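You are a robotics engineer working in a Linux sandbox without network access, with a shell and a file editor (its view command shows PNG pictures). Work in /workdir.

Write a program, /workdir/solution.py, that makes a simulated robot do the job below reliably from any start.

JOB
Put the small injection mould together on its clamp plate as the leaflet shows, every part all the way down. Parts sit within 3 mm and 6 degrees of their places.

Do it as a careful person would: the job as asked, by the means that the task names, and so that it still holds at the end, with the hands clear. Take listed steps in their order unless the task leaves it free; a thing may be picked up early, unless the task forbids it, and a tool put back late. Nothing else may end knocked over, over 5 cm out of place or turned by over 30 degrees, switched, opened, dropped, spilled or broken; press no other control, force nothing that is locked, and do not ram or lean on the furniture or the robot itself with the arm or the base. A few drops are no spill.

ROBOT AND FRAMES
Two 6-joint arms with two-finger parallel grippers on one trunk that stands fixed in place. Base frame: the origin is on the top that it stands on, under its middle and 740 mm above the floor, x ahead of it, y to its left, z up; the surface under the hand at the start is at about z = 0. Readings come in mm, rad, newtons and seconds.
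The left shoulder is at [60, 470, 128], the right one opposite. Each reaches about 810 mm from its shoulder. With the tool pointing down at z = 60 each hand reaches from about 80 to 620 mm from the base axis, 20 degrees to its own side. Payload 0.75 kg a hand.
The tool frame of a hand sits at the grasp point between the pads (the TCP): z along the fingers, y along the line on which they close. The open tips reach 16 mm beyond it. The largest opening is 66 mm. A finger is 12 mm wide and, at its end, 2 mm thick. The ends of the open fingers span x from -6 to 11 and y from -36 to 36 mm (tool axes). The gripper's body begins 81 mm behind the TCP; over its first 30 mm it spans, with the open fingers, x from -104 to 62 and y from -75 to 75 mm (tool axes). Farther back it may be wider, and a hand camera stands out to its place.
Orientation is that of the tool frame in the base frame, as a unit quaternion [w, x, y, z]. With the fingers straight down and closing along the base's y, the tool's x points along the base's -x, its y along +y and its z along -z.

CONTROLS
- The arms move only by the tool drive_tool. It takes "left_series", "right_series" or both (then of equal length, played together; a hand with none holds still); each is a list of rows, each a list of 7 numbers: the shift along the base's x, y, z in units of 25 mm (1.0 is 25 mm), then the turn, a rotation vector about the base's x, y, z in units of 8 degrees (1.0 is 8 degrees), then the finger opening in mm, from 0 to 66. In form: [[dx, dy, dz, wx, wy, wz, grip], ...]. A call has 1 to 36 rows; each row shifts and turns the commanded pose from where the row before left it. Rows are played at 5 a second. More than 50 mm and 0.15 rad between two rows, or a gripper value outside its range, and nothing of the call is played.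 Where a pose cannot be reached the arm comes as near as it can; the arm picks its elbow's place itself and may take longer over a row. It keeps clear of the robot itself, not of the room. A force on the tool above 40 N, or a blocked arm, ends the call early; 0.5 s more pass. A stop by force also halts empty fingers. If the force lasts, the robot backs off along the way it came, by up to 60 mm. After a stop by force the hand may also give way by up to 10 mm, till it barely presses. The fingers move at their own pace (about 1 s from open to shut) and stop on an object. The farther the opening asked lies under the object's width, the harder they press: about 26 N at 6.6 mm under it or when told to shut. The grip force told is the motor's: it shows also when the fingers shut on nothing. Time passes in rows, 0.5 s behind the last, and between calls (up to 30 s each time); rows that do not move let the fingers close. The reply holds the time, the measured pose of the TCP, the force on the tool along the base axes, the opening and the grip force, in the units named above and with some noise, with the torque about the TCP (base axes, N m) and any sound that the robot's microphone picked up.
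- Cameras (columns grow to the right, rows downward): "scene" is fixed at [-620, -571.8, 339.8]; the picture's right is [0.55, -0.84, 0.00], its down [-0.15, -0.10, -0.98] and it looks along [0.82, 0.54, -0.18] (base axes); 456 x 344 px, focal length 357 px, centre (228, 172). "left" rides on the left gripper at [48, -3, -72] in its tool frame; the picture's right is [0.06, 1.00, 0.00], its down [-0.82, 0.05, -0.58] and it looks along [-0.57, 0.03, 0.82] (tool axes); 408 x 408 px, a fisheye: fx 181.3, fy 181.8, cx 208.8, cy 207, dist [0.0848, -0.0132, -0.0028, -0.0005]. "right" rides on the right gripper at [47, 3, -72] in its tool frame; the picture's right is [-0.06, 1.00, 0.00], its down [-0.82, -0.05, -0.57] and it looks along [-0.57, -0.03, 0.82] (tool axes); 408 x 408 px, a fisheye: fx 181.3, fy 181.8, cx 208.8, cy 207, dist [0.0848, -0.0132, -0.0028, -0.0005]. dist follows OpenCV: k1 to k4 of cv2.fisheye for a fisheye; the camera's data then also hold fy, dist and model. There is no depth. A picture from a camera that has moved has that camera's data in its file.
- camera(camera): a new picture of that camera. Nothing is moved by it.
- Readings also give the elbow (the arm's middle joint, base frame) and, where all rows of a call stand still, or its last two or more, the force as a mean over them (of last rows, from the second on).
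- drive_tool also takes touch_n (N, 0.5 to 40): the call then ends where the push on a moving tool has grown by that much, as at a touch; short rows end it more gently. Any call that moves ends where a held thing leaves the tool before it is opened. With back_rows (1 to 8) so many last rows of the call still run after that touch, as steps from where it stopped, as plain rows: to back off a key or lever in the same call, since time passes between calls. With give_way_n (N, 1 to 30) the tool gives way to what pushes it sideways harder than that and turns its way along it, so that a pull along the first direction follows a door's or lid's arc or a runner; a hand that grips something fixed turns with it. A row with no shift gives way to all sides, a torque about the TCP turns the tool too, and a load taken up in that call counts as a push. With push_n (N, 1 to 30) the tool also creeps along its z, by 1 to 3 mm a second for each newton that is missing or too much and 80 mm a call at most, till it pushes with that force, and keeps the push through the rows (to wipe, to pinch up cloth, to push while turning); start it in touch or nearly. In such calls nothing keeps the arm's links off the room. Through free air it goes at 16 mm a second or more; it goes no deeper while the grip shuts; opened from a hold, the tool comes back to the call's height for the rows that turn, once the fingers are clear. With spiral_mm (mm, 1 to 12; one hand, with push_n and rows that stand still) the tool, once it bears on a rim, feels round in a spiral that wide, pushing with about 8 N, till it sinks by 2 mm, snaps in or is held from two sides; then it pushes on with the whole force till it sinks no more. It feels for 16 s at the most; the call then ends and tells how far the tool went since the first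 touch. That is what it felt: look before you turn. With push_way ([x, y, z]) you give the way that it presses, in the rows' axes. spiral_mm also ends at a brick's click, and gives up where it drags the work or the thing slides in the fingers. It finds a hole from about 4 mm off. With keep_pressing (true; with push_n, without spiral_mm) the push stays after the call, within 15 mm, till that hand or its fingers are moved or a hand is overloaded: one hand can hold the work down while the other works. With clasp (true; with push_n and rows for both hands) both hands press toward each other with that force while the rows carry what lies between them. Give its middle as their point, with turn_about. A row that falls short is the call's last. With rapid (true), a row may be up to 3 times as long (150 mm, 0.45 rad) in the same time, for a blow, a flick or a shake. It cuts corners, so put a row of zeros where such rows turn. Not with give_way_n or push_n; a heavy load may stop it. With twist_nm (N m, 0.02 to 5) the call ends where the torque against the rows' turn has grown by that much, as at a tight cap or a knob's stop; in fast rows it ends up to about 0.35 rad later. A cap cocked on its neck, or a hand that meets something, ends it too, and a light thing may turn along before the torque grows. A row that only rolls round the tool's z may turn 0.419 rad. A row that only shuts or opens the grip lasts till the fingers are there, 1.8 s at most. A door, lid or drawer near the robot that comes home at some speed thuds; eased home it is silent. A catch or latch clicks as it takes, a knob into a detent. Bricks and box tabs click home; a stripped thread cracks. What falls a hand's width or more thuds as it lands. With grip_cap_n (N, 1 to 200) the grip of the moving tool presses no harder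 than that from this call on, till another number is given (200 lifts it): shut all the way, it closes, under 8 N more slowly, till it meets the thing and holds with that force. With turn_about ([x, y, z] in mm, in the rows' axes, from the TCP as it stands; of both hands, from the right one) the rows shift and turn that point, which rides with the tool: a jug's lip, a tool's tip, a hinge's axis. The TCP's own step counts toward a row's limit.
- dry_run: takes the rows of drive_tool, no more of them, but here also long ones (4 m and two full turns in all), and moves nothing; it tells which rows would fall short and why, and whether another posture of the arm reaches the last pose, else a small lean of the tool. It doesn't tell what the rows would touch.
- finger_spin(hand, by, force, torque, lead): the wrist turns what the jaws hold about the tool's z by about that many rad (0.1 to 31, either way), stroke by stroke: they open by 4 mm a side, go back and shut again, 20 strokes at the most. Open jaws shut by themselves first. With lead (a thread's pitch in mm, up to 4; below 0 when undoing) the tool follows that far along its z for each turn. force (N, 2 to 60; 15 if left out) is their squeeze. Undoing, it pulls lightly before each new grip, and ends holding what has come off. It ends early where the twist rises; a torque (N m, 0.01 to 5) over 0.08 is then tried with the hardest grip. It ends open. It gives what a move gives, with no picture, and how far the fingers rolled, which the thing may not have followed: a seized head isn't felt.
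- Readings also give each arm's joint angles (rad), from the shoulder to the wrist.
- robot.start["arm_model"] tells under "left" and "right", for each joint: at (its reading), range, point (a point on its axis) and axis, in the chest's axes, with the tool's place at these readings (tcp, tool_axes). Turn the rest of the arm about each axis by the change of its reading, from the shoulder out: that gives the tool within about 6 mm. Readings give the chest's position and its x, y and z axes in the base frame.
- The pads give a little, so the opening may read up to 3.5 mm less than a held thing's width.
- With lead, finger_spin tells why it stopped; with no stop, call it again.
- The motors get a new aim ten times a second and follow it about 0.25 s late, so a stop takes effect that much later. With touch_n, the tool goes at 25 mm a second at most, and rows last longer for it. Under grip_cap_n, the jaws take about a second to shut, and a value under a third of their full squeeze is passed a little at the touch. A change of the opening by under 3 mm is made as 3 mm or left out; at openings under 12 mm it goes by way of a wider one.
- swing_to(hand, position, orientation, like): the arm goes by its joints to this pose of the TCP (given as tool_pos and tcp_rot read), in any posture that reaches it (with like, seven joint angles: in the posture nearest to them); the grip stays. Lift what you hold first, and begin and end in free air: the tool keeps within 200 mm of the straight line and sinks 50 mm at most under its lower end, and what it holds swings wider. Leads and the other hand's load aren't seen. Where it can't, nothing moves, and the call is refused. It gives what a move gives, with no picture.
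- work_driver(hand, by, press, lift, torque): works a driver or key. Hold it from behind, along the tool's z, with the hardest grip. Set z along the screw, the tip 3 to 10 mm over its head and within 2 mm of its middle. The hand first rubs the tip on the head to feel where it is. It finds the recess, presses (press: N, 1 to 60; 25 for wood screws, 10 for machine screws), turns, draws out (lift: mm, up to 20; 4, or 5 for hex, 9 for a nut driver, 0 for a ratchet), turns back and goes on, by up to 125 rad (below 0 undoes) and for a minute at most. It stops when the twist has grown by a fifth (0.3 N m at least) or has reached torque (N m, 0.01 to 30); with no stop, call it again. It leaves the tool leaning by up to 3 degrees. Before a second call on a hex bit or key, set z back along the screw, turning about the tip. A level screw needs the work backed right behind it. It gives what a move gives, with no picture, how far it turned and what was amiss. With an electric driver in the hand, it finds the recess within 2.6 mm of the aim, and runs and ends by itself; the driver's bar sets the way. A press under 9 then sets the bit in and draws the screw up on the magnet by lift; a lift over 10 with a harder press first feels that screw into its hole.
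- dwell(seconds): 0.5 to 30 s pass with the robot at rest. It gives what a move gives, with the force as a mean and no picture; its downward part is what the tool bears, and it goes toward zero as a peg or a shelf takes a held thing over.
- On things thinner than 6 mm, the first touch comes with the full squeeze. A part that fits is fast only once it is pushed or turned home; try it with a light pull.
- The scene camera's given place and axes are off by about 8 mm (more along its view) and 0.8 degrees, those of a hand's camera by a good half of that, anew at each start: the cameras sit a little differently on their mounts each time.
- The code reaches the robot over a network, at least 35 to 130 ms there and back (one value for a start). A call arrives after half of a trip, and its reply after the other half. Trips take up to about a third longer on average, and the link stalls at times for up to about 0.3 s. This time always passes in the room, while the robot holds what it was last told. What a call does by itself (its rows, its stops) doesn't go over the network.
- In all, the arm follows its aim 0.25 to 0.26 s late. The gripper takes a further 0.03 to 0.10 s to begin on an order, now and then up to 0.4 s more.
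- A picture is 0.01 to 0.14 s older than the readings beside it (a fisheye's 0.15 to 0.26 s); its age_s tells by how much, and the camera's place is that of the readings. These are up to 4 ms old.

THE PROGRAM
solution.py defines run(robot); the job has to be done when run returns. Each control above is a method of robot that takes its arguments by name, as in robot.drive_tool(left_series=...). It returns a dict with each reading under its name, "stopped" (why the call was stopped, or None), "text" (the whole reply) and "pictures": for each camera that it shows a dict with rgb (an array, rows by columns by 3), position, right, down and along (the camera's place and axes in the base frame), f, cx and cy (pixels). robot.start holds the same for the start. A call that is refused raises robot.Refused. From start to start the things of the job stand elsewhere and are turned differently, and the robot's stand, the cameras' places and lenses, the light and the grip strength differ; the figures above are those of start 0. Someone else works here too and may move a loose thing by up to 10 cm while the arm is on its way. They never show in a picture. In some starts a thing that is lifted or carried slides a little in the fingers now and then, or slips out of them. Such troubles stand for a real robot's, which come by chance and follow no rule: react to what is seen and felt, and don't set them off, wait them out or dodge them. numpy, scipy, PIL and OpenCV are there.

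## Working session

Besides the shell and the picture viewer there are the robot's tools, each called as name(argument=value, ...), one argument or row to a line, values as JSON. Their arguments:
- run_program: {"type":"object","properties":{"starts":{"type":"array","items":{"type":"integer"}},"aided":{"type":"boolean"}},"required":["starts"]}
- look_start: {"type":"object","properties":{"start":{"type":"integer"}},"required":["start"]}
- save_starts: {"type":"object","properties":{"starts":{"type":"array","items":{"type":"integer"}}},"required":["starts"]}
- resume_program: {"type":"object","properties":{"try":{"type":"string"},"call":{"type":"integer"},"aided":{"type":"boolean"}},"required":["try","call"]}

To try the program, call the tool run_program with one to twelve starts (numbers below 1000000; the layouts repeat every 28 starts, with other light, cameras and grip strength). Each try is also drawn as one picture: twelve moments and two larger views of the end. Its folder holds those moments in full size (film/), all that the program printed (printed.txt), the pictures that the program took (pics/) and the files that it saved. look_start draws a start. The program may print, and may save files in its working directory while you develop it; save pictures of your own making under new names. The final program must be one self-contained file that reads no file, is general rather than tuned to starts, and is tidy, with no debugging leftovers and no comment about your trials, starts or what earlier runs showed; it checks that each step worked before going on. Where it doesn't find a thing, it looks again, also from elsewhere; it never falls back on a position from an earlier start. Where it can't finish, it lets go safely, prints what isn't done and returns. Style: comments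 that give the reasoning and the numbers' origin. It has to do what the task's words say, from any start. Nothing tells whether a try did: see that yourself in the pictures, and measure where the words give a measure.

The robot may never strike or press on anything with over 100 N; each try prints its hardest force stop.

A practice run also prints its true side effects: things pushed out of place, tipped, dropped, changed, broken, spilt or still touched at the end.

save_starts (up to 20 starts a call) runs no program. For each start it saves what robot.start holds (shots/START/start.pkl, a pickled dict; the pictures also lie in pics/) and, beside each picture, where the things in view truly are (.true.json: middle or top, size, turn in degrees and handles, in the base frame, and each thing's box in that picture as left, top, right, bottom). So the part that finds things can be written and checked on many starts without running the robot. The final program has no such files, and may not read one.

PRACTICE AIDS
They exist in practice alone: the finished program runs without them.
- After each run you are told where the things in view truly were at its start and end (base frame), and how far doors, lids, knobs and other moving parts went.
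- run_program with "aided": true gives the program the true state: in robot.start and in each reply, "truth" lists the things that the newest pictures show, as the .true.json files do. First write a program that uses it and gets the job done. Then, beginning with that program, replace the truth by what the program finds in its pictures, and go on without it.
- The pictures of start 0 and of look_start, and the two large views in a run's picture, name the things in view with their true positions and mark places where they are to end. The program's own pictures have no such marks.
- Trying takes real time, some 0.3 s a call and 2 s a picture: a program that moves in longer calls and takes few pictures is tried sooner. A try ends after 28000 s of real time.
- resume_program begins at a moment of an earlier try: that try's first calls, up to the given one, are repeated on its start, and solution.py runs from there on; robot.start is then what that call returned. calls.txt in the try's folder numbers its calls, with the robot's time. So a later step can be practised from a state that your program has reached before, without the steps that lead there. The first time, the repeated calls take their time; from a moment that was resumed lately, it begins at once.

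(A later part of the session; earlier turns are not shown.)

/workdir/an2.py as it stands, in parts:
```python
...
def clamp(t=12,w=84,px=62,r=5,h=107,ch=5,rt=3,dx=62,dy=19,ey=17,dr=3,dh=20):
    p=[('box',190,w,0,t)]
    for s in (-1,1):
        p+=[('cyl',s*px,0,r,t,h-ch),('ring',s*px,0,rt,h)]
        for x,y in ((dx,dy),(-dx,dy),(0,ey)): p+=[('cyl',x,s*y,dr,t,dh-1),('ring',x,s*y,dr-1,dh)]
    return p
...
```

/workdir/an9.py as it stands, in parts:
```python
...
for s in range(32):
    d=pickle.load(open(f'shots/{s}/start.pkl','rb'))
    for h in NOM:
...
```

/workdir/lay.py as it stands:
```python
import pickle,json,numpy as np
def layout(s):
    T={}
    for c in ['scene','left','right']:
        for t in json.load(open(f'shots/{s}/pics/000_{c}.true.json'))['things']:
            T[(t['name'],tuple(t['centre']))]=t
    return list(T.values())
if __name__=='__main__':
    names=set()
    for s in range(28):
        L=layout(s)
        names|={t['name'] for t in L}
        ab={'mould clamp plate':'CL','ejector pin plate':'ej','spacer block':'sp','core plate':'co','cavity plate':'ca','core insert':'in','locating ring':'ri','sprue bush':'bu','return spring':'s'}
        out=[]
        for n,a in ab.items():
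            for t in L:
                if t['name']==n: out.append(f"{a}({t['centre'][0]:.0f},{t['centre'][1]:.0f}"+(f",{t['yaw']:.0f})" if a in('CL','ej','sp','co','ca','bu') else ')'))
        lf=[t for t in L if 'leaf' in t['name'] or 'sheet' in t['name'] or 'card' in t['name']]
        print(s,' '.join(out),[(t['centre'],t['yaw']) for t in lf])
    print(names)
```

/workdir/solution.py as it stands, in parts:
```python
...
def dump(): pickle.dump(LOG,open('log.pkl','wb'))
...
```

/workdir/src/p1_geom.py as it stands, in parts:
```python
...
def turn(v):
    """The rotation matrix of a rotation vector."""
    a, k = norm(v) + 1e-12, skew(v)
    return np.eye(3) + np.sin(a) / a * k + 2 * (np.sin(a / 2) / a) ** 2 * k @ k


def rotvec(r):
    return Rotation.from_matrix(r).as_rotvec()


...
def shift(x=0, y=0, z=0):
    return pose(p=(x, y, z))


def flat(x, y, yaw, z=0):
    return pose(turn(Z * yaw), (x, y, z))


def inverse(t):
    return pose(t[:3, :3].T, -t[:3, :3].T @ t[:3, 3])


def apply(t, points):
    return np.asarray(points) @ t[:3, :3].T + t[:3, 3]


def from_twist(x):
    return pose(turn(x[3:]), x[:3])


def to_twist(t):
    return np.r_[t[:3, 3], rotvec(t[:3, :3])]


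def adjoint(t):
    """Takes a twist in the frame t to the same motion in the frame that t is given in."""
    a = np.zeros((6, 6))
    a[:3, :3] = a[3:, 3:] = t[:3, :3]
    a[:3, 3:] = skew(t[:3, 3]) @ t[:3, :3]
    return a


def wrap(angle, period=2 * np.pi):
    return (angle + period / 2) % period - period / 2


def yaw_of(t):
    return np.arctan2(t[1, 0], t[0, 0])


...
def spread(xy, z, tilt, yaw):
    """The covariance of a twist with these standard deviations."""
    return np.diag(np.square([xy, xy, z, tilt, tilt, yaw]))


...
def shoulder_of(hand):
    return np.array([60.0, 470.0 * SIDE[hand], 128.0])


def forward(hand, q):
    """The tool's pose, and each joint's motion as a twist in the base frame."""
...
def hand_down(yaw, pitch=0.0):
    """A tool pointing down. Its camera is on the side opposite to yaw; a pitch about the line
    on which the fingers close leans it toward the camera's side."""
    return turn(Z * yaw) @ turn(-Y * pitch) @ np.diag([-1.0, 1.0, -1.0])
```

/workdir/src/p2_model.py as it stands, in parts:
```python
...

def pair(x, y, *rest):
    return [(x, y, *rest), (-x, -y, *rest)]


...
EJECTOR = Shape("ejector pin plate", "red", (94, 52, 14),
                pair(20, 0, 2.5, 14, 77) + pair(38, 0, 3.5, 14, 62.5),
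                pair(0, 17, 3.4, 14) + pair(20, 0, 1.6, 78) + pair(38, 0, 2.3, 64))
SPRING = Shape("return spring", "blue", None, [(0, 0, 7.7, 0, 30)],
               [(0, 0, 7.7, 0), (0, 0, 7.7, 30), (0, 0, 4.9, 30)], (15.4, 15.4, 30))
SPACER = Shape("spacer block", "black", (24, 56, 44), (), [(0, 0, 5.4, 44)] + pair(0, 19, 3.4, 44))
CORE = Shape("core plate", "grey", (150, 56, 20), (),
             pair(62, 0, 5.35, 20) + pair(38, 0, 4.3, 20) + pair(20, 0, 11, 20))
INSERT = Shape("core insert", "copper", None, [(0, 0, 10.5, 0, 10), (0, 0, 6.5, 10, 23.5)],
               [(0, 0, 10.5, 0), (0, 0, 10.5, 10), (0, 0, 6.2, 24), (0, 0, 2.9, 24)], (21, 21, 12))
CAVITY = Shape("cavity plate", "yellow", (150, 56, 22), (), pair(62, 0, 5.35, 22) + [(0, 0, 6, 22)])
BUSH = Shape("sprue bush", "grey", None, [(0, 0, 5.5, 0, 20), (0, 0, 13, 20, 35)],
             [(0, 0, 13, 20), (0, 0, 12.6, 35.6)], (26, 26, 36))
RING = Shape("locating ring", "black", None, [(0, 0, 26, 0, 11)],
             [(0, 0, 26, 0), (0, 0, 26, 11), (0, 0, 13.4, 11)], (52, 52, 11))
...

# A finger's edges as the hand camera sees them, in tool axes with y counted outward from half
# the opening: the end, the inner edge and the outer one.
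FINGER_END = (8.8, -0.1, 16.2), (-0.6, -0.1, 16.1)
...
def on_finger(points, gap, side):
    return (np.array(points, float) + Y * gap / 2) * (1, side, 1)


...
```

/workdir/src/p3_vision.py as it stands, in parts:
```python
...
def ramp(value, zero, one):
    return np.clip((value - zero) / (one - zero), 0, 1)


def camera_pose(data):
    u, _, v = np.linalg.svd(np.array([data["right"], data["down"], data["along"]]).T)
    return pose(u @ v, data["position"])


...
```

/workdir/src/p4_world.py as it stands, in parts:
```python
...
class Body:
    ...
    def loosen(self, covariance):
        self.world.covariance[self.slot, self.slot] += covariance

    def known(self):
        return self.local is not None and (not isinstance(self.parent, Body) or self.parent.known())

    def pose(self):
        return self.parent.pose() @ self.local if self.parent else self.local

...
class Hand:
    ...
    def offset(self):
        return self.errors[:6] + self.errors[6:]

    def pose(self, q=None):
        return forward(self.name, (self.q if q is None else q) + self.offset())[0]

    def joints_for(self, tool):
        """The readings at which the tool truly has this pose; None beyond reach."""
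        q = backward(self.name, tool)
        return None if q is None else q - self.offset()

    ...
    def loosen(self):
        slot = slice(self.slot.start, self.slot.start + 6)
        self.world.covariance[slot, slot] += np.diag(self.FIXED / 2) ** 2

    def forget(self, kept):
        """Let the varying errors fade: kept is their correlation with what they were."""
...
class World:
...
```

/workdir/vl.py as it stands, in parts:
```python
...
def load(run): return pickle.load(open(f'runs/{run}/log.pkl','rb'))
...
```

```bash
cd /workdir && python3 - <<'E'
import pickle,numpy as np,glob
P=[]
for s in range(28):
    st=pickle.load(open(f'shots/{s}/start.pkl','rb'))
    P.append(st['left_tool_pos']+st['right_tool_pos']+[st['left_finger_gap']]+list(np.round(st['left_tcp_rot'],1))+list(np.round(st['right_tcp_rot'],1)))
P=np.array(P);np.set_printoptions(precision=1,suppress=True,linewidth=150)
print(P.min(0));print(P.max(0));print(P[:8,:6]);print(st.keys())
E
cat > src/p5_arm.py <<'E'

# ---------------------------------------------------------------------------------------------
# Moving an arm
# ---------------------------------------------------------------------------------------------

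class Failed(Exception):
    """A step did not work out."""


# The joints' ranges from the arm model, less a margin; the elbow stays 0.3 rad off straight.
LOWEST = np.array([-2.9, -1.72, 0.5, -2.8, 0.35, -2.9])
HIGHEST = np.array([2.9, 1.15, 3.0, 2.8, 2.13, 2.9])
SHOULDER, ELBOW = 1, 2
OPEN = 66.0


class Arm(Hand):
    """Moves by joints, since friction acts joint by joint: each trails its aim by a lag that
    depends on the way it turns, and stands still while the aim lies between the two lags."""

    def __init__(self, robot, world, name):
        self.robot, self.name = robot, name
        self.read(robot.start)
        super().__init__(world, name, self.q, camera_pose(robot.start["pictures"][name]))
        self.aim, self.grip = self.q.copy(), OPEN
        # Reading less aim, turning up and turning down, as measured; relearned as the arm moves.
        self.lag = np.array([[-1.5, 3, -3, -4, -5, -2], [1.5, 36, 16, 4, 5, 2]]) / 1000

    def read(self, reply):
        side = -SIDE[self.name]
        q = np.delete(reply[self.name + "_joint angles"], 2) * (side, 1, 1, side, 1, side)
        # The angles are rounded to 1 mrad, the tool's place to 0.1 mm: both together are finer.
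        tool, twists = forward(self.name, q)
        rows = (adjoint(shift(*-tool[:3, 3])) @ twists)[:3]
        miss = reply[self.name + "_tool_pos"] - tool[:3, 3]
        self.q = q + rows.T @ np.linalg.solve(rows @ rows.T + 170 ** 2 * np.eye(3), miss)
        self.gap = reply[self.name + "_finger_gap"]

    def reaches(self, tool, margin=0.0):
        """The readings for this pose of the tool, or None if the joints can't get there."""
        q = self.joints_for(tool)
        return q if q is not None and np.all((q > LOWEST + margin) & (q < HIGHEST - margin)) else None

    def play(self, aims):
        """One row for each aim. Returns whether all were played in full."""
        while len(aims):
            rows, last = [], forward(self.name, self.aim)[0]
            for aim in aims[:36]:
                tool = forward(self.name, aim)[0]
                rows.append([*(tool[:3, 3] - last[:3, 3]) / 25,
                             *rotvec(tool[:3, :3] @ last[:3, :3].T) / (8 * DEG), self.grip])
                last = tool
            reply = self.robot.drive_tool(**{self.name + "_series": np.array(rows).tolist()})
            self.read(reply)
            self.aim, aims = aims[len(rows) - 1].copy(), aims[len(rows):]
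            if reply["stopped"] or "out of reach" in reply["text"] or "short" in reply["text"]:
                self.aim = self.q - np.clip(0, *self.lag)  # the robot now aims where it stands
                return False
        return True

    def move(self, path, pace=30.0, free=True):
        """Follow joint waypoints at so many mm a row, easing in and out, with the lags added.
        In free air the lags are learned from where the joints come to rest."""
        path = np.vstack([self.q, path])
        tools = [forward(self.name, q)[0] for q in path]
        # A turn of 0.1 rad counts as 30 mm, which keeps both within a row's limits.
        lengths = [max(norm(b[:3, 3] - a[:3, 3]), 300 * np.abs(q - p).max(),
                       300 * norm(rotvec(a[:3, :3].T @ b[:3, :3]))) + 1e-6
                   for a, b, p, q in zip(tools, tools[1:], path, path[1:])]
        ends = np.r_[0, np.cumsum(lengths)]
        n = int(ends[-1] / pace) + 3
        speed = np.minimum(1, np.minimum(np.arange(n) + 0.5, n - 0.5 - np.arange(n)) / 2.5)
        along = np.r_[0, np.cumsum(speed)] / speed.sum() * ends[-1]
        points = np.array([np.interp(along, ends, column) for column in path.T]).T
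        aims, way, run = [], np.zeros(6), np.zeros(6)
        # A joint that is to stand gets its aim well inside the two lags, where nothing shakes it loose.
        inset = np.minimum((self.lag[1] - self.lag[0]) / 2, 0.007)
        lag = np.clip(self.q - self.aim, self.lag[0] + inset, self.lag[1] - inset)
        moving = np.ptp(path, axis=0) > 1e-4
        for before, point in zip(points, points[1:]):
            step = point - before
            run = np.where(np.sign(step) == way, run + step, step)
            way = np.sign(step) * moving
            lag = np.select([way > 0, way < 0], self.lag, lag)
            aims.append(point - lag)
        done = self.play(self.spaced(aims))
        if done and free:
            self.learn(way * (np.abs(run) > 0.002) * ((self.q - points[0]) * way > 0.001))
        return done

    def spaced(self, aims):
        """The aims with rows put in where a jump across the lags makes one too long."""
        rows = [self.aim]
        for aim in aims:
            a, b = forward(self.name, rows[-1])[0], forward(self.name, aim)[0]
            n = max(norm(b[:3, 3] - a[:3, 3]) / 46, norm(rotvec(a[:3, :3].T @ b[:3, :3])) / 0.14)
            rows.extend(np.linspace(rows[-1], aim, int(n) + 2)[1:])
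        return rows[1:] + rows[-1:]

    def learn(self, way):
        lag = self.q - self.aim
        surprise = np.select([way > 0, way < 0], lag - self.lag, 0)
        # A load shifts both lags alike; the rest is friction, on the side that was tried.
        self.lag += surprise * (0.4 + 0.3 * np.array([way > 0, way < 0]))
        self.lag = np.array([np.minimum(self.lag[0], lag), np.maximum(self.lag[1], lag)])

    def line(self, tool, start=None):
        """Waypoints on the straight line to a pose, as far as it lies within reach."""
        start = self.pose() if start is None else start
        twist = to_twist(inverse(start) @ tool)
        path = []
        for part in np.linspace(0, 1, int(norm(twist[:3]) / 10) + 2)[1:]:
            q = self.reaches(start @ from_twist(twist * part), -0.04)
            if q is not None:
                path.append(q)
        if not path:
            raise Failed("a pose is out of reach")
        return path

    def set_grip(self, opening):
        self.grip = float(np.clip(opening, 0, OPEN))
        self.play([self.aim] * 2)

    def look(self):
        """Take a picture. Returns the bodies that it confirms."""
        return self.world.see(self, self.robot.camera(camera=self.name)["pictures"][self.name], self.gap)

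    def correction(self, carried, goal, lever):
        """How to bring a frame that rides on the tool to a goal without the elbow: the change
        of the joints, and the miss sideways that is left if the shoulder alone turns."""
        tool, twists = forward(self.name, self.q + self.offset())
        now = tool @ carried
        # A tilt of 3 degrees is given for 1 mm; a turn counts by the lever of the outermost hole.
        weights = np.array([1, 1, 1, 20, 20, lever])
        rows = weights[:, None] * (adjoint(inverse(now)) @ twists)
        rows[:, ELBOW] = 0
        miss = weights * to_twist(inverse(now) @ goal)
        left = miss - rows[:, SHOULDER] * miss[2] / rows[2, SHOULDER]
        return np.linalg.lstsq(rows, miss, rcond=None)[0], norm(left[[0, 1, 5]])

    def line_up(self, carried, goal, above, tolerance, lever):
        """Stop so many mm over a goal, where a turn of the shoulder alone leads to it. Shoulder
        and elbow stick and jump by up to 4 mm, so the last is done by waist and wrist.
        Returns the miss."""
        tool = goal @ inverse(carried)
        q = self.reaches(tool, -0.04)
        if q is None:
            raise Failed("a pose is out of reach")
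        radius = norm((goal[:3, 3] - shoulder_of(self.name))[:2])
        q[SHOULDER] -= above / radius
        for _ in range(4):
            change, miss = self.correction(carried, goal, lever)
            trimmed = self.pose(self.q + change)
            if (abs(change[SHOULDER] * radius - above) < 3.0 and miss < 8
                    and norm(rotvec(trimmed[:3, :3].T @ tool[:3, :3])) < 0.8 * DEG):
                break
            self.move(self.line(self.pose(q)), 10)
        for _ in range(6):
            change, miss = self.correction(carried, goal, lever)
            change[SHOULDER] = 0
            if miss < tolerance and np.abs(change).max() < 0.012:
                break
            # What moves the goal by under a third of the tolerance is not worth unsticking a joint.
            change[np.abs(change) * (radius, 0, 0, 200, 200, lever) < tolerance / 3] = 0
            self.move([self.q + change], 3)
        return self.correction(carried, goal, lever)[1]

E
cat > src/p6_plan.py <<'E'

# ---------------------------------------------------------------------------------------------
# Planning: how to hold a part, and how to get from here to there
# ---------------------------------------------------------------------------------------------

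PAD = np.array([3.5, 0, 12.0])  # the middle of the pads' last 8 mm, in tool axes
TRAVEL = 135.0  # the height of the lowest point under way: the finished mould is 118 mm tall


def grid(*axes):
    return np.array(list(itertools.product(*axes)), float)


def gripper_points(gap):
    """Points on the gripper in tool axes, and the room that each should have: the fingers are
    placed by sight to about 2 mm, while the body's place and size are known less well."""
    d = np.r_[0:40:3, 40:98:6][:, None]
    finger = np.vstack([np.hstack([x, y, 16 - d]) for x in (-1 - 0.37 * d, 4 - 0.08 * d, 9 + 0.2 * d)
                        for y in (0.1 * d, 3 + 0.44 * d)])
    body = grid(np.linspace(-104, 62, 18), np.linspace(-75, 75, 16), (-81, -111, -150))
    body = body[(body[:, 2] == -81) | (np.abs(body[:, 1]) == 75) | (np.abs(body[:, 0] + 21) > 82)]
    # The camera, taken as a box 42 mm wide and 25 deep behind its lens.
    camera = grid(*[np.linspace(-21, 21, 5)] * 2, (0, -25)) @ turn(-35 * DEG * Y).T + (48, 0, -72)
    points = np.vstack([on_finger(finger, gap, 1), on_finger(finger, gap, -1), body, camera])
    return points, np.r_[np.tile(2.5 + d[:, 0] / 30, 12), [12] * len(body), [5] * len(camera)]


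def distance_to_post(points):
    """The post of the scene camera's mast: a foot, and a pole that leans back."""
    foot, top = np.array([0, 0, 60.0]), np.array([-110, 0, 560.0])
    along = np.clip((points - foot) @ (top - foot) / norm(top - foot) ** 2, 0, 1)
    pole = norm(points - foot - along[:, None] * (top - foot), axis=1) - 22
    return np.minimum(pole, np.maximum(norm(points[:, :2], axis=1) - 47, points[:, 2] - 62))


def lack_of_room(world, tool, points, room, ignored=()):
    """By how many mm the gripper's points, at worst, have less room than they should."""
    points = apply(tool, points)
    lack = (room - distance_to_post(points)).max()
    for body in world.bodies:
        if body.known() and body not in ignored and not isinstance(body.parent, Hand):
            local = apply(inverse(body.pose()), points)
            near = (local[:, 2] < body.shape.height + 15) & (norm(local[:, :2], axis=1) < body.shape.radius + 15)
            if near.any():
                lack = max(lack, (room[near] - body.shape.distance(local[near])).max())
    return max(0.0, lack)


def route(arm, goal, load=None):
    """Joint waypoints to a goal: straight there if that is clear, else by way of open space."""
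    points, room = gripper_points(arm.gap)
    if load:
        length, width, _ = load.shape.outline
        underside = apply(load.local, grid(np.linspace(-0.5, 0.5, 13) * length, np.linspace(-0.5, 0.5, 5) * width, [0]))
        points, room = np.vstack([points, underside]), np.r_[room, [10] * len(underside)]
    side, ways = SIDE[arm.name], [[]]
    for x, y, z in (200, 250, 200), (200, 150, 230), (230, 300, 260), (120, 260, 220):
        via = arm.reaches(pose(hand_down(-side * 70 * DEG), (x, side * y, z)))
        if via is not None:
            ways += [[via], [np.r_[via[:5], arm.q[5]], np.r_[via[:5], goal[5]]]]
    best = np.inf, None
    for way in ways:
        corners = [arm.q, *way, goal]
        path = np.vstack([np.linspace(a, b, int(np.abs(b - a).max() / 0.06) + 2)[1:]
                          for a, b in zip(corners, corners[1:])])
        lack = 0
        for q in path[1:-1]:
            tool = arm.pose(q)
            lack += lack_of_room(arm.world, tool, points, room + 4) + max(0, 112 - apply(tool, points)[:, 2].min())
        if lack == 0:
            return path
        best = min(best, (lack + 0.3 * len(path), path), key=lambda b: b[0])
    return best[1]


def holding(shape, yaw, pitch):
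    """The tool's pose in the frame of a part that it holds."""
    height = GRIPS[shape][1] + 4 + 3 * abs(pitch)
    return pose(hand_down(yaw, pitch), Z * height) @ shift(*-PAD)


def stand_cost(arm, place, shape, grip, opening, rise, ignored):
    """What speaks against holding a part at a place with this grip, and raising it from there."""
    tool = place @ grip
    low, high = arm.reaches(tool, 0.02), arm.reaches(shift(z=rise) @ tool, 0.02)
    if low is None or high is None or norm(low - high, np.inf) > 1.2:
        return np.inf
    points, room = gripper_points(opening)
    lack = max(lack_of_room(arm.world, tool, points, room, ignored),
               (room - distance_to_post(apply(shift(z=rise) @ tool, points))).max(),
               (room - apply(tool, points)[:, 2])[room > 4].max())
    wrist = tool[:3, 3] - HAND * tool[:3, 2] - shoulder_of(arm.name)
    awkward = (0.15 * low[5] ** 2 + 0.5 * low[3] ** 2 + 3 * ramp(high[ELBOW], 0.85, 0.5)
               + 3 * ramp(norm(wrist[:2]), 180, 60) + 3 * ramp(norm((tool[:3, 3] - shoulder_of(arm.name))[:2]), 160, 80))
    return awkward + lack + 0.5 * lack ** 2


def best_plan(arm, body, seat):
    """The cheapest way for an arm to take a part to its seat: its cost, the tool's pose in the
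    part's frame at picking, and in the seat's frame at placing. Both have the same pitch."""
    shape, here = body.shape, body.pose()
    yaws = np.arange(24) * 15 * DEG if shape.round else (0, np.pi)
    width = GRIPS[shape][0]
    best = np.inf, None, None
    for pitch in np.array([0, 8, -8, 16, -16, 24, -24, 32, 40]) * DEG:
        base = (pitch / (14 * DEG)) ** 2
        if base > best[0]:
            break
        grips = [holding(shape, yaw, pitch) for yaw in yaws]
        picks = [stand_cost(arm, here, shape, g, min(OPEN, width + 16), TRAVEL - here[2, 3], [body]) for g in grips]
        places = [stand_cost(arm, seat, shape, g, min(OPEN, width + 9), OVER - seat[2, 3], [body]) for g in grips]
        for (i, pick), (k, place) in itertools.product(enumerate(picks), enumerate(places)):
            turned = abs(wrap(yaw_of(seat) + yaws[k] - yaw_of(here) - yaws[i]))
            cost = base + pick + place + turned * (0.2 if shape.round else 1.5)
            if cost < best[0]:
                best = cost, grips[i], grips[k]
    return best

E
python3 - <<'E'
s=open('/workdir/src/p2_model.py').read()
s=s.replace('''

def pair(''','''
    def distance(self, points):
        """How far points lie outside the shape, at least."""
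        gaps = [np.maximum(norm(points[:, :2] - (x, y), axis=1) - r, points[:, 2] - self.height * (top > 40) - top * (top <= 40))
                for x, y, r, _, top in self.cylinders]
        if self.box:
            gaps.append((np.abs(points) - np.array(self.box) * (0.5, 0.5, 1)).max(1))
        return np.min(gaps, axis=0)


def pair(''',1).replace("points[:, 2] - self.height * (top > 40) - top * (top <= 40))","points[:, 2] - top - 2)")
s=s.replace('''
# A finger's edges''','''
# Where a part is gripped: its width there, and how far over its underside the fingertips stay.
GRIPS = {EJECTOR: (52, 5), SPRING: (15.4, 17), SPACER: (56, 26), CORE: (56, 5), INSERT: (13, 14),
         CAVITY: (56, 6), BUSH: (26, 24.5), RING: (52, 3.5)}
# The leaflet's steps: the part, the x and z of its underside on the clamp plate, and the height
# at which it meets the first pin or hole that guides it.
STEPS = [(EJECTOR, 0, 16, 24), (SPRING, 38, 30, 80), (SPRING, -38, 30, 80),
         (SPACER, 62, 16, 107), (SPACER, -62, 16, 107), (CORE, 0, 60, 107),
         (INSERT, 20, 70, 94), (INSERT, -20, 70, 94), (CAVITY, 0, 80, 107),
         (BUSH, 0, 82, 102), (RING, 0, 102, 118)]
OVER = 128.0  # the height of a part's underside when it is brought over the pillars

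# A finger's edges''',1)
open('/workdir/src/p2_model.py','w').write(s)
E
cat > t5.py <<'E'
from dv import *
from lay import layout
class FR: pass
for s in map(int,sys.argv[1:]):
    r=FR();r.start=pickle.load(open(f'shots/{s}/start.pkl','rb'));w=World();arms=[Arm(r,w,n) for n in SIDE];L=layout(s)
    for b in w.bodies:
        c=[t for t in L if t['name'].endswith(b.shape.name)]
        if b.parent is None and c: L.remove(c[0]);b.put(flat(*c[0]['centre'][:2],c[0]['yaw']*DEG),None,ON_TABLE)
    out=[];t0=time.time()
    if not w.clamp.known(): continue
    for shape,x,z,_ in STEPS:
        bs=[b for b in w.bodies if b.shape is shape and b.known() and b.parent is not w.clamp]
        if not bs: out.append('?');continue
        P=[(best_plan(a,bs[0],w.clamp.pose()@shift(x,0,z)),a) for a in arms];(c,g,h),a=min(P,key=lambda p:p[0][0])
        out.append(f"{shape.name[:2]+shape.name.split()[-1][:2]}{a.name[0].upper()} {c:.1f}"+('' if g is None else f"/{np.arccos(-g[2,2])/DEG:.0f}"))
        bs[0].put(shift(x,0,z),w.clamp,ON_TABLE)
    print(s,w.clamp.local[:2,3],' '.join(out),f'{time.time()-t0:.0f}s')
E
python3 t5.py $(seq 0 27)
```

```text
[ 283.7   67.6  252.5  230.2 -470.1  255.2   65.9   -0.     0.     1.     0.    -0.     0.     1.    -0. ]
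[409.5 470.7 346.2 394.1 -20.2 386.4  66.1  -0.    0.    1.    0.   -0.    0.    1.   -0. ]
[[ 352.5  405.3  295.5  300.3 -470.1  325.1]
 [ 300.3  469.1  325.8  230.2 -349.6  385.7]
 [ 395.3  470.7  253.4  345.7 -376.5  258.1]
 [ 314.1  164.4  257.5  335.8 -113.7  256.2]
 [ 348.9   67.6  255.8  312.6 -278.6  314. ]
 [ 409.5  435.4  257.8  300.  -469.8  325.6]
 [ 306.9  284.2  301.8  344.9  -82.5  255.2]
 [ 283.7  213.3  286.8  287.3  -42.3  255.5]]
dict_keys(['stopped', 'text', 'time_s', 'left_tool_pos', 'left_tcp_rot', 'left_force', 'left_ft_torque', 'left_finger_gap', 'left_grip_force', 'left_joint angles', 'left_elbow', 'right_tool_pos', 'right_tcp_rot', 'right_force', 'right_ft_torque', 'right_finger_gap', 'right_grip_force', 'right_joint angles', 'right_elbow', 'chest position', 'chest axes', 'pictures', 'arm_model'])
0 [165.   9.] ejplL 29.6/8 ? ? spblL 4.3/16 spblL 0.4/0 coplL 0.5/0 coinR 0.1/0 coinR 0.0/0 caplR 1.0/0 ? loriR 0.0/0 1s
1 [145. -30.] ejplR 30.4/8 respL 0.0/0 respL 0.4/8 spblR 0.1/0 spblR 0.2/0 coplR 0.7/0 coinL 1.3/8 coinL 0.3/0 caplL 0.2/0 spbuL 0.0/0 loriL 0.0/0 3s
2 [133.  -3.] ejplR 29.8/8 respL 0.0/0 respL 0.0/0 spblR 0.6/8 spblR 0.7/0 coplR 0.1/0 coinL 0.0/0 ? caplL 0.3/0 spbuL 0.0/0 loriL 0.0/0 2s
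3 [135.  -5.] ejplL 30.2/8 respR 0.0/0 respR 0.0/0 spblL 0.9/8 spblL 0.6/0 coplL 0.9/0 coinR 0.4/8 coinR 0.3/8 caplR 0.9/0 spbuR 0.0/0 loriR 0.0/0 3s
4 [170.   7.] ejplR 29.7/8 respL 0.2/0 respL 0.2/0 spblR 1.5/8 spblR 1.5/0 coplR 0.8/0 coinL 0.2/0 coinL 0.3/8 caplL 1.8/0 spbuL 0.0/0 loriL 0.0/0 3s
5 [163.  54.] ejplL 29.2/8 ? ? spblL 2.9/16 spblL 1.1/0 coplL 0.4/0 coinR 0.0/0 coinR 0.4/8 caplR 0.7/8 ? loriR 0.8/0 1s
6 [167.  16.] ejplL 30.0/8 respR 0.0/0 respR 0.4/8 spblL 1.2/8 spblL 0.3/0 coplL 1.0/0 coinR 0.0/0 coinR 1.6/8 caplR 0.2/0 spbuR 0.0/0 loriR 0.0/0 3s
7 [128.  50.] ejplL 33.7/8 respR 3.1/8 respR 1.4/16 spblL 4.9/0 spblL 0.8/0 coplL 0.5/0 coinR 0.0/0 coinR 0.3/8 caplR 0.1/0 spbuR 0.4/8 loriR 0.0/0 3s
8 [141.  49.] ejplL 29.3/8 ? ? spblL 0.5/8 spblL 0.1/0 coplL 1.1/0 coinR 0.3/8 coinR 0.4/8 caplR 0.7/0 ? loriR 0.0/0 1s
9 [156. -40.] ejplL 31.5/8 respR 0.0/0 respR 0.0/0 spblL 21.5/32 spblL 0.5/0 coplL 1.1/0 coinR 0.2/0 coinR 0.0/0 caplR 0.5/0 spbuR 0.0/0 loriR 1.3/8 2s
10 [154.  -7.] ejplL 29.3/8 respR 0.0/0 respR 0.0/0 spblL 1.5/8 spblL 0.7/0 coplL 1.3/0 coinR 0.0/0 coinR 0.0/0 caplR 1.0/0 spbuR 0.2/0 loriR 0.1/0 2s
11 [128. -56.] ejplR 31.4/8 ? ? spblR 0.8/0 spblR 0.3/0 coplR 0.9/0 coinL 0.1/0 coinL 0.4/8 caplL 1.0/0 ? loriL 0.3/0 1s
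12 [155. -26.] ejplR 29.4/8 respL 0.0/0 respL 0.4/8 spblR 0.8/0 spblR 0.3/0 coplR 0.3/0 coinL 0.0/0 coinL 0.3/0 caplL 0.3/0 spbuL 0.0/0 loriL 0.0/0 2s
13 [151. -39.] ejplR 45.8/8 respL 0.0/0 respL 0.8/8 spblR 0.7/0 spblR 0.5/0 coplR 1.2/0 coinL 1.3/8 coinL 0.3/8 caplL 0.3/0 spbuL 0.0/0 loriL 0.0/0 3s
14 [146. -55.] ejplR 33.7/8 respL 0.1/0 respL 1.4/16 spblR 0.9/0 spblR 1.2/0 coplR 0.4/0 coinL 0.1/0 coinL 0.3/8 caplL 0.8/0 spbuL 0.4/8 loriL 0.4/0 3s
15 [117.  41.] ejplL 29.7/8 ? ? spblL 3.0/0 spblL 0.9/0 coplL 0.2/0 coinR 0.4/8 coinR 0.3/8 caplR 0.7/0 ? loriR 0.0/0 1s
16 [128. 112.] ejplL 49.6/8 ? ? spblL 0.2/0 spblL 0.6/8 coplL 0.2/0 coinL 0.0/0 coinR 3.0/24 caplR 2.5/16 ? loriR 1.4/16 1s
17 [163.  16.] ejplL 29.5/8 respR 0.0/0 respR 0.3/8 spblL 3.2/0 spblL 0.9/0 coplL 0.7/0 coinR 0.3/0 coinR 0.0/0 caplR 0.3/0 spbuR 0.0/0 loriR 0.2/0 2s
18 [156.   4.] ejplL 29.5/8 respR 0.0/0 respR 0.0/0 spblL 53.7/24 spblL 0.7/0 coplL 0.1/0 coinR 0.3/8 coinR 0.0/0 caplR 0.7/0 spbuR 0.2/0 loriR 0.3/8 3s
19 [131.  63.] ejplL 30.4/8 ? ? spblL 1.4/0 spblL 0.7/0 coplL 0.8/0 coinL 0.0/0 coinR 0.8/8 caplR 1.1/8 ? loriR 0.3/8 1s
20 [155.  54.] ejplL 30.1/8 ? ? spblL 0.2/0 spblL 0.6/0 coplL 0.4/0 coinR 0.3/0 coinR 0.4/8 caplR 0.5/8 ? loriR 0.3/8 1s
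21 [115.  51.] ejplL 35.8/8 ? ? spblL 0.5/0 spblL 0.2/0 coplL 0.1/0 coinR 0.4/8 coinR 0.3/8 caplR 0.4/0 ? loriR 0.7/0 1s
22 [108. -10.] ejplR 29.9/8 respL 0.0/0 respL 0.0/0 spblR 1.2/8 spblR 0.2/0 coplR 0.3/0 coinL 0.0/0 coinL 0.0/0 caplL 0.4/0 spbuL 0.0/0 loriL 0.0/0 2s
23 [114.   8.] ejplR 29.2/8 respL 0.0/0 respL 0.0/0 spblR 0.6/8 spblR 0.4/0 coplR 0.5/0 coinL 0.0/0 coinL 0.3/8 caplL 0.4/0 spbuL 0.0/0 loriL 0.0/0 2s
24 [ 160. -102.] ejplR 35.1/8 ? ? spblR 1.2/0 spblR 1.2/0 coplR 0.5/0 coinR 0.4/8 coinL 2.6/16 caplL 2.2/16 ? loriL 1.4/16 1s
25 [101. -29.] ejplR 35.0/8 ? ? spblR 0.3/0 spblR 1.2/0 coplR 0.3/0 coinL 0.0/0 coinL 0.0/0 caplL 0.6/0 ? loriL 0.4/8 1s
26 [119. -13.] ejplR 29.3/8 respL 0.0/0 respL 0.3/0 spblR 0.3/0 spblR 0.2/0 coplR 0.2/0 coinL 0.0/0 coinL 0.3/8 caplL 0.7/0 spbuL 0.0/0 loriL 0.0/0 2s
27 [171.  35.] ejplL 29.3/8 respR 0.0/0 respR 0.4/8 spblR 3.4/8 spblL 0.4/0 coplL 1.1/0 coinR 0.4/8 ? caplR 0.5/0 spbuR 0.0/0 loriR 0.0/0 2s
```

```bash
cd /workdir && python3 - <<'E'
s=open('src/p6_plan.py').read()
s=s.replace('''a box 42 mm wide and 25 deep behind its lens.
    camera = grid(*[np.linspace(-21, 21, 5)] * 2, (0, -25))''','''a box 28 mm wide and 20 deep behind its lens.
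    camera = grid(*[np.linspace(-14, 14, 5)] * 2, (0, -20))''')
s=s.replace('''    return pose(hand_down(yaw, pitch), Z * height) @ shift(*-PAD)''','''    # Held in its very middle, the ejector plate would bring the camera down on a pillar.
    return pose(hand_down(yaw, pitch), Z * height) @ shift(*-PAD) @ shift(-6 if shape is EJECTOR else 0)''')
s=s.replace("[12] * len(body)","[10] * len(body)")
open('src/p6_plan.py','w').write(s)
E
cat > src/p7_job.py <<'E'

# ---------------------------------------------------------------------------------------------
# The job
# ---------------------------------------------------------------------------------------------

# Where a hand's camera goes to look for things: x, y toward the arm's own side, z.
VIEWS = [(150, 80, 330), (130, 280, 330), (170, 170, 260), (90, 220, 260), (230, 280, 280)]


class Job:
    def __init__(self, robot):
        self.world = World()
        self.arms = [Arm(robot, self.world, name) for name in SIDE]
        self.busy = list(self.arms)  # the arms that are not parked

    def go(self, arm, tool, load=None):
        """Bring the tool to a pose above the work."""
        goal = arm.reaches(tool, -0.04)
        if goal is None:
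            raise Failed("a pose is out of reach")
        if not arm.move(route(arm, goal, load), 25 if load else 40):
            raise Failed("the arm was stopped on its way")

    def park(self, arm):
        side = SIDE[arm.name]
        self.go(arm, pose(hand_down(-side * 30 * DEG), (250, side * 480, 290)))
        self.busy.remove(arm)

    def take_turn(self, arm):
        """Only one arm is out at a time."""
        for other in list(self.busy):
            if other is not arm:
                self.park(other)
        self.busy = [arm]

    def view(self, arm, x, y, z):
        """Look from a place of the camera, with the fingers toward the other arm."""
        self.take_turn(arm)
        if arm.grip < OPEN:
            arm.set_grip(OPEN)
        self.go(arm, pose(hand_down(-SIDE[arm.name] * 90 * DEG), (x, y, z)) @ shift(*-arm.nominal_mount[:3, 3]))
        return arm.look()

    def survey(self):
        for arm in self.arms[::-1]:
            self.park(arm)
        for arm in self.arms:
            for x, y, z in VIEWS[:2]:
                self.view(arm, x, SIDE[arm.name] * y, z)

    def loose(self, shape):
        return [b for b in self.world.bodies if b.shape is shape and b.parent is not self.world.clamp
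                and b.known() and not b.lost]

    def find(self, shape):
        """The free bodies of a shape, after looking from place to place until there is one."""
        views = [(arm, x, SIDE[arm.name] * y, z) for arm in self.arms for x, y, z in VIEWS]
        while not self.loose(shape):
            if not views:
                raise Failed(f"no {shape.name} is to be seen")
            self.view(*views.pop(0))
        return self.loose(shape)

    def plan(self, shape, seat):
        """Choose the arm, the part and the grip."""
        self.find(CLAMP)
        options = [(*best_plan(arm, body, self.world.clamp.pose() @ seat), arm, body)
                   for body in self.find(shape) for arm in self.arms]
        cost, *plan = min(options, key=lambda option: option[0] + (option[3] not in self.busy))
        if cost > 200:
            raise Failed(f"there is no way to carry the {shape.name}")
        return plan

    def pick(self, arm, body, grip):
        """Take a part and lift it. Returns False if it was not where it was planned to be."""
        width, world = GRIPS[body.shape][0], self.world
        self.take_turn(arm)
        if arm.grip < OPEN:
            arm.set_grip(OPEN)
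        planned = body.pose()
        for rise in TRAVEL - planned[2, 3], 45:
            tool = shift(z=rise) @ body.pose() @ grip
            if rise == 45:
                arm.grip = min(OPEN, width + 16)
                arm.move(arm.line(tool), 20)
            else:
                self.go(arm, tool)
            if body not in arm.look() or norm(body.pose()[:2, 3] - planned[:2, 3]) > 12:
                self.rise(arm)
                return False
        carried = inverse(grip)
        lever = 1 if body.shape.round else 30
        arm.line_up(carried, body.pose(), 0.5, 1.0, lever) if False else None
        arm.move(arm.line(shift(z=4) @ body.pose() @ grip), 10)
        arm.line_up(carried, body.pose(), 0.5, 1.0, lever)
        arm.set_grip(0)
        if abs(arm.gap + 1.5 - width) > 3.5:
            arm.set_grip(width + 16)
            self.rise(arm)
            raise Failed(f"the fingers missed the {body.shape.name}")
        # Closing has centred the part between the pads.
        local = inverse(arm.pose()) @ body.pose()
        local[1, 3] = 0
        body.put(local, arm, spread(1.5, 1.5, 0.025, 0.02))
        arm.forget(0.3)
        self.rise(arm, body)
        self.measure(arm, body)
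        return True

    def rise(self, arm, load=None):
        """Straight up until the fingertips, or what they hold, are over all that stands about."""
        lowest = load.pose()[2, 3] if load else apply(arm.pose(), 16 * Z)[2]
        if lowest < OVER - 5:
            if not arm.move(arm.line(shift(z=TRAVEL - lowest) @ arm.pose()), 14, free=False):
                raise Failed("the arm was stopped on its way up")

    def measure(self, arm, body):
        """Look, and make sure of how the held part sits."""
        body.loosen(spread(0.3, 0.3, 0.006, 0.004))
        seen = arm.look()
        if body not in seen:
            raise Failed(f"the {body.shape.name} doesn't show in the hand")
        return seen

    def place(self, arm, body, grip, seat, meets):
        """Carry a held part over its seat, thread it on and lower it."""
        clamp, shape = self.world.clamp, body.shape
        # The part keeps its turn in the hand; a round one is taken to have the planned turn.
        facing = yaw_of(grip @ body.local)
        seat = seat @ flat(0, 0, facing if shape.round else np.pi * round(facing / np.pi))

        def at(height):
            return clamp.pose() @ shift(z=height - seat[2, 3]) @ seat

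        def tool(height):
            return at(height) @ inverse(body.local)

        # A held plate hides the mould, so that is measured from beside it. From there the
        # waist alone swings the part over, which leaves the other joints' errors as they are.
        over = arm.reaches(tool(OVER), -0.04)
        if over is None:
            raise Failed("the seat is out of reach")
        aside = over.copy()
        aside[0] += SIDE[arm.name] * (90 if clamp.pose()[0, 3] < 200 else -90) / norm((at(0)[:3, 3] - shoulder_of(arm.name))[:2])
        self.go(arm, arm.pose(aside), body)
        if clamp not in self.measure(arm, body):
            raise Failed("the clamp plate doesn't show")
        arm.move([np.r_[arm.reaches(tool(OVER), -0.04)[0], arm.q[1:]]], 20)
        lever = {EJECTOR: 17, SPACER: 10}.get(shape, 1 if shape.round else 62)
        if meets < 100:
            arm.line_up(body.local, at(OVER - 8), 6, 2.0, lever)
            self.measure(arm, body)
        arm.line_up(body.local, at(meets), 6, 1.0, lever)
        self.measure(arm, body)
        miss = arm.line_up(body.local, at(meets), 6, 0.3, lever)
        note("miss", miss)
        radius = norm((at(0)[:3, 3] - shoulder_of(arm.name))[:2])

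        def height():
            return (inverse(clamp.pose()) @ body.pose())[2, 3]

        stroke = arm.q.copy()
        stroke[SHOULDER] += (height() - meets + 9) / radius
        arm.move([stroke], 4, free=False)
        note("engaged", height() - meets)
        level = meets - 9
        while level > seat[2, 3] - 6:
            level = max(level - 12, seat[2, 3] - 6)
            arm.move(arm.line(tool(level)), 5, free=False)
            note("level", level, height())
        arm.set_grip(GRIPS[shape][0] + 12)
        body.put(seat, clamp, spread(0.4, 1.0, 0.01, 0.01))
        arm.forget(0.3)
        self.rise(arm)
        arm.set_grip(OPEN)
        seen = arm.look()
        note("verify", body in seen, to_twist(inverse(seat) @ body.local))

    def fit_part(self, shape, x, z, meets):
        seat = shift(x, 0, z)
        for _ in range(4):
            take, put, arm, body = self.plan(shape, seat)
            if self.pick(arm, body, take):
                return self.place(arm, body, put, seat, meets)
        raise Failed(f"the {shape.name} could not be picked")


def run(robot):
    job = Job(robot)
    try:
        job.survey()
        for step in STEPS:
            job.fit_part(*step)
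    except Failed as failure:
        print("Not done:", failure)
    for arm in list(job.busy):
        job.rise(arm)
        job.park(arm)
E
sed -i '/if False else None/d' src/p7_job.py
cat > devtail.py <<'E'


# ---- development harness ----
import pickle, traceback, time
np.set_printoptions(precision=2, suppress=True, linewidth=200)
LOG = []
def note(*a):
    t = ' '.join(f'{x:.2f}' if isinstance(x, float) else str(x) for x in a)
    LOG.append(('note', t))
class Spy:
    def __init__(s, r): s.r = r; s.start = r.start; s.Refused = r.Refused; s.n = 0; LOG.append(('start', dict(r.start)))
    def __getattr__(s, k):
        def f(**kw):
            r = getattr(s.r, k)(**kw); s.n += 1
            LOG.append(('call', k, kw, dict(r), s.n))
            odd = [x for x in r['text'].split('\n') if not x.startswith(('time_s', 'left_', 'right_', 'chest', 'left joints allow', 'right joints allow', 'stops so far'))]
            if k != 'camera' and (odd or r['stopped']): note('ODD', s.n, r['stopped'], odd)
            return r
        return f
def _wrap(cls, name, fn):
    old = getattr(cls, name)
    def new(self, *a, **k):
        out = old(self, *a, **k); fn(self, out, *a, **k); return out
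    setattr(cls, name, new)
FITS = {}
_wrap(World, 'fit_widely', lambda w, f, hand, pic, body, *a, **k: FITS.__setitem__(body, f))
def _look(arm, seen):
    w = arm.world; cam = arm.camera.pose()
    n = [e for e in LOG if e[0] == 'call'][-1][4]
    LOG.append(('state', n, arm.name, cam, arm.camera.local.copy(), arm.gap, [(b.shape.name, b.pose() if b.known() else None, b.lost, b in seen) for b in w.bodies], arm.errors.copy()))
    note('  look', n, arm.name[0], ' '.join(f"{b.shape.name[:2]+b.shape.name.split()[-1][:2]}{'' if b in seen else '?'}:{f.support:.2f}/{f.surprise:.1f}" for b, f in FITS.items() if f.seen >= 16 and f.share > .25 and b.shape is not None and b.shape.name != 'fingers'))
    FITS.clear()
    for b in w.bodies:
        if b.parent is arm: note('    held', b.local[:3, 3], rotvec(b.local[:3, :3] @ b.held0[:3, :3].T) / DEG, 'gap', arm.gap)
_wrap(Arm, 'look', _look)
_wrap(Body, 'put', lambda b, o, local, *a: setattr(b, 'held0', local))
_wrap(Arm, 'move', lambda arm, o, path, *a, **k: LOG.append(('move', arm.name, np.array(path)[-1], arm.q.copy(), arm.aim.copy(), arm.lag.copy(), a)))
_wrap(Job, 'plan', lambda j, p, shape, seat: note('PLAN', shape.name, seat[0, 3], p[2].name, 'pitch', float(np.arccos(-p[0][2, 2]) / DEG), 'at', p[3].pose()[:2, 3], 'clamp', j.world.clamp.pose()[:2, 3]))
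_run = run
def run(robot):
    try: _run(Spy(robot))
    except Exception: note(traceback.format_exc()); print(traceback.format_exc()[-600:])
    finally:
        pickle.dump(LOG, open('log.pkl', 'wb'))
        open('notes.txt', 'w').write('\n'.join(e[1] for e in LOG if e[0] == 'note') + '\n')
E
cat > mk.sh <<'E'
#!/bin/bash
cd /workdir; cat src/p[0-9]*.py > solution.py; [ "$1" = final ] || cat devtail.py >> solution.py; python3 -c "import solution"
E
chmod +x mk.sh; ./mk.sh; python3 t5.py 0 1 13 16 9 18; sed -i 's/for step in STEPS:/for step in STEPS[:3]:/' solution.py
```

```text
0 [165.   9.] ejplL 0.4/0 ? ? spblL 2.8/16 spblL 0.4/0 coplL 0.5/0 coinR 0.1/0 coinR 0.0/0 caplR 1.0/0 ? loriR 0.0/0 1s
1 [145. -30.] ejplR 1.3/0 respL 0.0/0 respL 0.4/8 spblR 0.1/0 spblR 0.2/0 coplR 0.7/0 coinL 1.3/8 coinL 0.3/0 caplL 0.2/0 spbuL 0.0/0 loriL 0.0/0 3s
13 [151. -39.] ejplR 22.5/0 respL 0.0/0 respL 0.8/8 spblR 0.7/0 spblR 0.5/0 coplR 1.2/0 coinL 1.3/8 coinL 0.3/8 caplL 0.3/0 spbuL 0.0/0 loriL 0.0/0 3s
16 [128. 112.] ejplL 24.7/0 ? ? spblL 0.2/0 spblL 0.6/8 coplL 0.2/0 coinL 0.0/0 coinR 3.0/24 caplR 2.5/16 ? loriR 1.4/16 1s
9 [156. -40.] ejplL 0.3/0 respR 0.0/0 respR 0.0/0 spblL 21.5/32 spblL 0.5/0 coplL 1.1/0 coinR 0.2/0 coinR 0.0/0 caplR 0.5/0 spbuR 0.0/0 loriR 1.3/8 2s
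18 [156.   4.] ejplL 0.3/0 respR 0.0/0 respR 0.0/0 spblL 51.4/24 spblL 0.7/0 coplL 0.1/0 coinR 0.3/8 coinR 0.0/0 caplR 0.7/0 spbuR 0.2/0 loriR 0.3/8 3s
```

run_program(
  starts=[2],
  aided=true,
)

```text
start 2: the program ran to its end; ended at 218 s after 128 calls; force stops 0; side effects: none; picture: runs/010_start2/film.png
truly, at the start (base frame, mm): mould clamp plate middle [133.0, -3.0, 54.0], turned 96.0 degrees; spacer block middle [238.0, -124.0, 22.0], turned 87.0 degrees; spacer block middle [249.0, -206.0, 22.0], turned 69.0 degrees; ejector pin plate middle [145.0, -273.0, 39.0], turned 74.0 degrees; return spring middle [264.0, 166.0, 31.0], turned 105.0 degrees; return spring middle [253.0, 203.0, 31.0], turned 105.0 degrees; core plate middle [17.0, -162.0, 10.0], turned 100.0 degrees; core insert middle [165.0, 197.0, 12.0], turned 84.0 degrees; cavity plate middle [32.0, 252.0, 11.0], turned 106.0 degrees; sprue bush middle [242.0, 243.0, 30.0], turned 105.0 degrees; locating ring middle [169.0, 314.0, 6.0], turned 97.0 degrees; parts block middle [252.0, 207.0, 13.0], turned 105.0 degrees
truly, at the end (base frame, mm): mould clamp plate middle [133.0, -3.0, 54.0], turned 96.0 degrees; spacer block middle [238.0, -124.0, 22.0], turned 87.0 degrees; spacer block middle [249.0, -206.0, 22.0], turned 69.0 degrees; ejector pin plate middle [133.0, -3.0, 55.0], turned 96.0 degrees; return spring middle [129.0, 36.0, 45.0], turned 88.0 degrees; return spring middle [137.0, -39.0, 45.0], turned 89.0 degrees; core plate middle [17.0, -162.0, 10.0], turned 100.0 degrees; core insert middle [76.0, 130.0, 12.0], turned 79.0 degrees; core insert middle [165.0, 197.0, 12.0], turned 84.0 degrees; cavity plate middle [32.0, 252.0, 11.0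], turned 106.0 degrees; sprue bush middle [242.0, 243.0, 30.0], turned 106.0 degrees; locating ring middle [169.0, 314.0, 6.0], turned 97.0 degrees; parts block middle [253.0, 207.0, 13.0], turned 106.0 degrees
```

```bash
cd /workdir && cat runs/010_start2/notes.txt | cut -c1-200
```

```text
  look 4 l clpl:0.96/0.8 spbl:0.99/0.5 spbl?:0.32/0.2 coin:0.91/0.4 coin:0.99/0.2
  look 6 l clpl:0.82/0.9 capl:0.91/0.2 pabl:0.74/0.7 lori:0.86/1.0 spbu:0.86/1.9 coin:0.99/0.7 coin:0.99/0.3 resp:0.97/2.0
  look 9 r clpl:0.98/1.9 copl:0.93/1.5 pabl:0.89/1.5 spbl:0.94/1.1 spbl:0.77/0.6 coin:0.94/0.8 coin:0.70/0.4 resp:0.97/1.9 resp:0.97/2.2
  look 11 r clpl:0.97/1.7 copl:0.78/1.7 ejpl:0.96/0.7 spbl:0.92/1.1 spbl:0.93/0.6
PLAN ejector pin plate 0.00 right pitch 0.00 at [ 139.57 -274.96] clamp [133.18  -3.44]
  look 13 r copl:0.79/2.3 ejpl:0.95/3.4 spbl:0.92/1.9 spbl:0.97/0.6
  look 15 r ejpl:0.96/1.1
  look 20 r ejpl:0.87/0.2 copl:0.90/1.8 spbl:0.76/2.1
    held [ 8.95 -0.04 20.59] [ 0.09  0.09 -0.1 ] gap 51.70
  look 22 r ejpl:0.91/0.3 clpl:0.95/2.2 spbl:0.99/0.9
    held [ 8.97 -0.04 20.66] [ 0.06  0.16 -0.08] gap 51.70
  look 26 r ejpl:0.91/0.1 clpl:0.84/1.8 copl:0.59/1.6 spbl:0.74/0.5
    held [ 8.99 -0.05 20.65] [ 0.07  0.18 -0.06] gap 51.70
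  look 31 r ejpl:0.86/0.1 clpl:0.73/1.5
    held [ 8.97 -0.06 20.64] [ 0.08  0.18 -0.05] gap 51.70
miss 0.23
engaged -7.06
level 10.00 16.81
  look 43 r clpl:0.95/1.3 copl:0.56/1.4 ejpl:0.92/1.1 spbl:0.80/0.4 coin:0.76/0.5
verify True [ 0.08  0.33 -0.09 -0.    0.01  0.  ]
PLAN return spring 38.00 left pitch 0.00 at [266.63 163.37] clamp [133.57  -3.39]
  look 46 l clpl:0.65/0.6 pabl:0.99/1.4 spbu:0.59/0.3 coin:0.99/0.6 coin:0.96/0.8 resp:0.83/1.1 resp:0.86/0.9
  look 48 l pabl:0.99/0.9 spbu:0.75/2.1 coin:0.85/0.5 resp:0.75/0.7 resp:0.90/0.8
  look 55 l resp:0.81/2.1 clpl:0.76/0.7 pabl:0.99/1.4 spbu:0.66/0.6 coin:0.99/0.3 coin:0.89/0.6 resp:0.99/1.3
    held [ 3.07  0.11 36.87] [ 0.1  -1.79  0.  ] gap 13.80
  look 57 l resp:0.81/0.7 clpl:0.88/0.7 pabl:0.84/1.0 ejpl:0.83/1.4 coin:0.99/0.4 coin:0.98/0.3 resp:0.93/1.7
    held [ 2.94  0.11 37.09] [ 0.12 -2.04  0.  ] gap 13.80
  look 68 l resp:0.88/0.4 clpl:0.97/1.4 pabl:0.92/0.7 ejpl:0.89/0.7 coin:0.90/0.5 coin:0.99/0.4
    held [ 3.06  0.12 36.92] [ 0.08 -2.    0.  ] gap 13.80
  look 72 l resp:0.92/0.4 clpl:0.93/1.7 ejpl:0.93/1.1 coin:0.92/0.8
    held [ 3.08  0.15 36.8 ] [ 0.04 -1.98  0.  ] gap 13.80
miss 1.36
engaged -8.17
level 59 59.71
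level 47 47.19
level 35 34.78
level 24.00 28.27
  look 87 l clpl:0.97/0.9 pabl:0.92/1.3 ejpl:0.77/1.3 coin:0.91/0.6 coin:0.98/0.4
verify False [0. 0. 0. 0. 0. 0.]
PLAN return spring -38.00 left pitch 0.00 at [257.3  199.65] clamp [133.49  -4.69]
  look 89 l capl:0.88/0.4 pabl:0.99/0.9 lori:0.87/0.3 spbu:0.75/0.6 coin:0.99/0.3 coin:0.87/0.5 resp:0.88/1.3
  look 91 l pabl:0.98/1.0 spbu:0.93/1.5 coin:0.87/0.5 resp:0.71/1.5
  look 97 l resp:0.80/2.2 pabl:0.99/0.6 lori:0.88/0.4 spbu:0.70/0.1 coin:0.99/0.5 coin:0.93/0.5
    held [ 3.31  0.05 33.29] [-0.04 -2.38 -0.01] gap 13.80
  look 99 l resp:0.67/0.5 clpl:0.95/0.9 pabl:0.78/0.5 ejpl:0.77/0.7 resp:0.97/2.0
    held [ 3.19  0.02 33.47] [-0.04 -2.35 -0.01] gap 13.80
  look 105 l resp:0.80/0.7 clpl:0.96/1.5 copl:0.92/2.1 ejpl:0.93/0.7 resp:0.79/1.4
    held [ 3.09  0.06 33.78] [ 0.01 -2.22 -0.01] gap 13.80
  look 112 l resp:0.73/0.3 clpl:0.89/1.6 copl:0.69/2.2 ejpl:0.93/1.3 resp:0.92/1.8
    held [ 3.08  0.09 33.82] [ 0.06 -2.19 -0.01] gap 13.80
miss 0.35
engaged -9.95
level 59 61.39
level 47 45.25
level 35 33.03
level 24.00 27.73
  look 127 l clpl:0.95/0.6 copl:0.82/1.0 ejpl:0.91/0.7 spbl:0.67/0.6 resp:0.98/0.6
verify False [0. 0. 0. 0. 0. 0.]
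```

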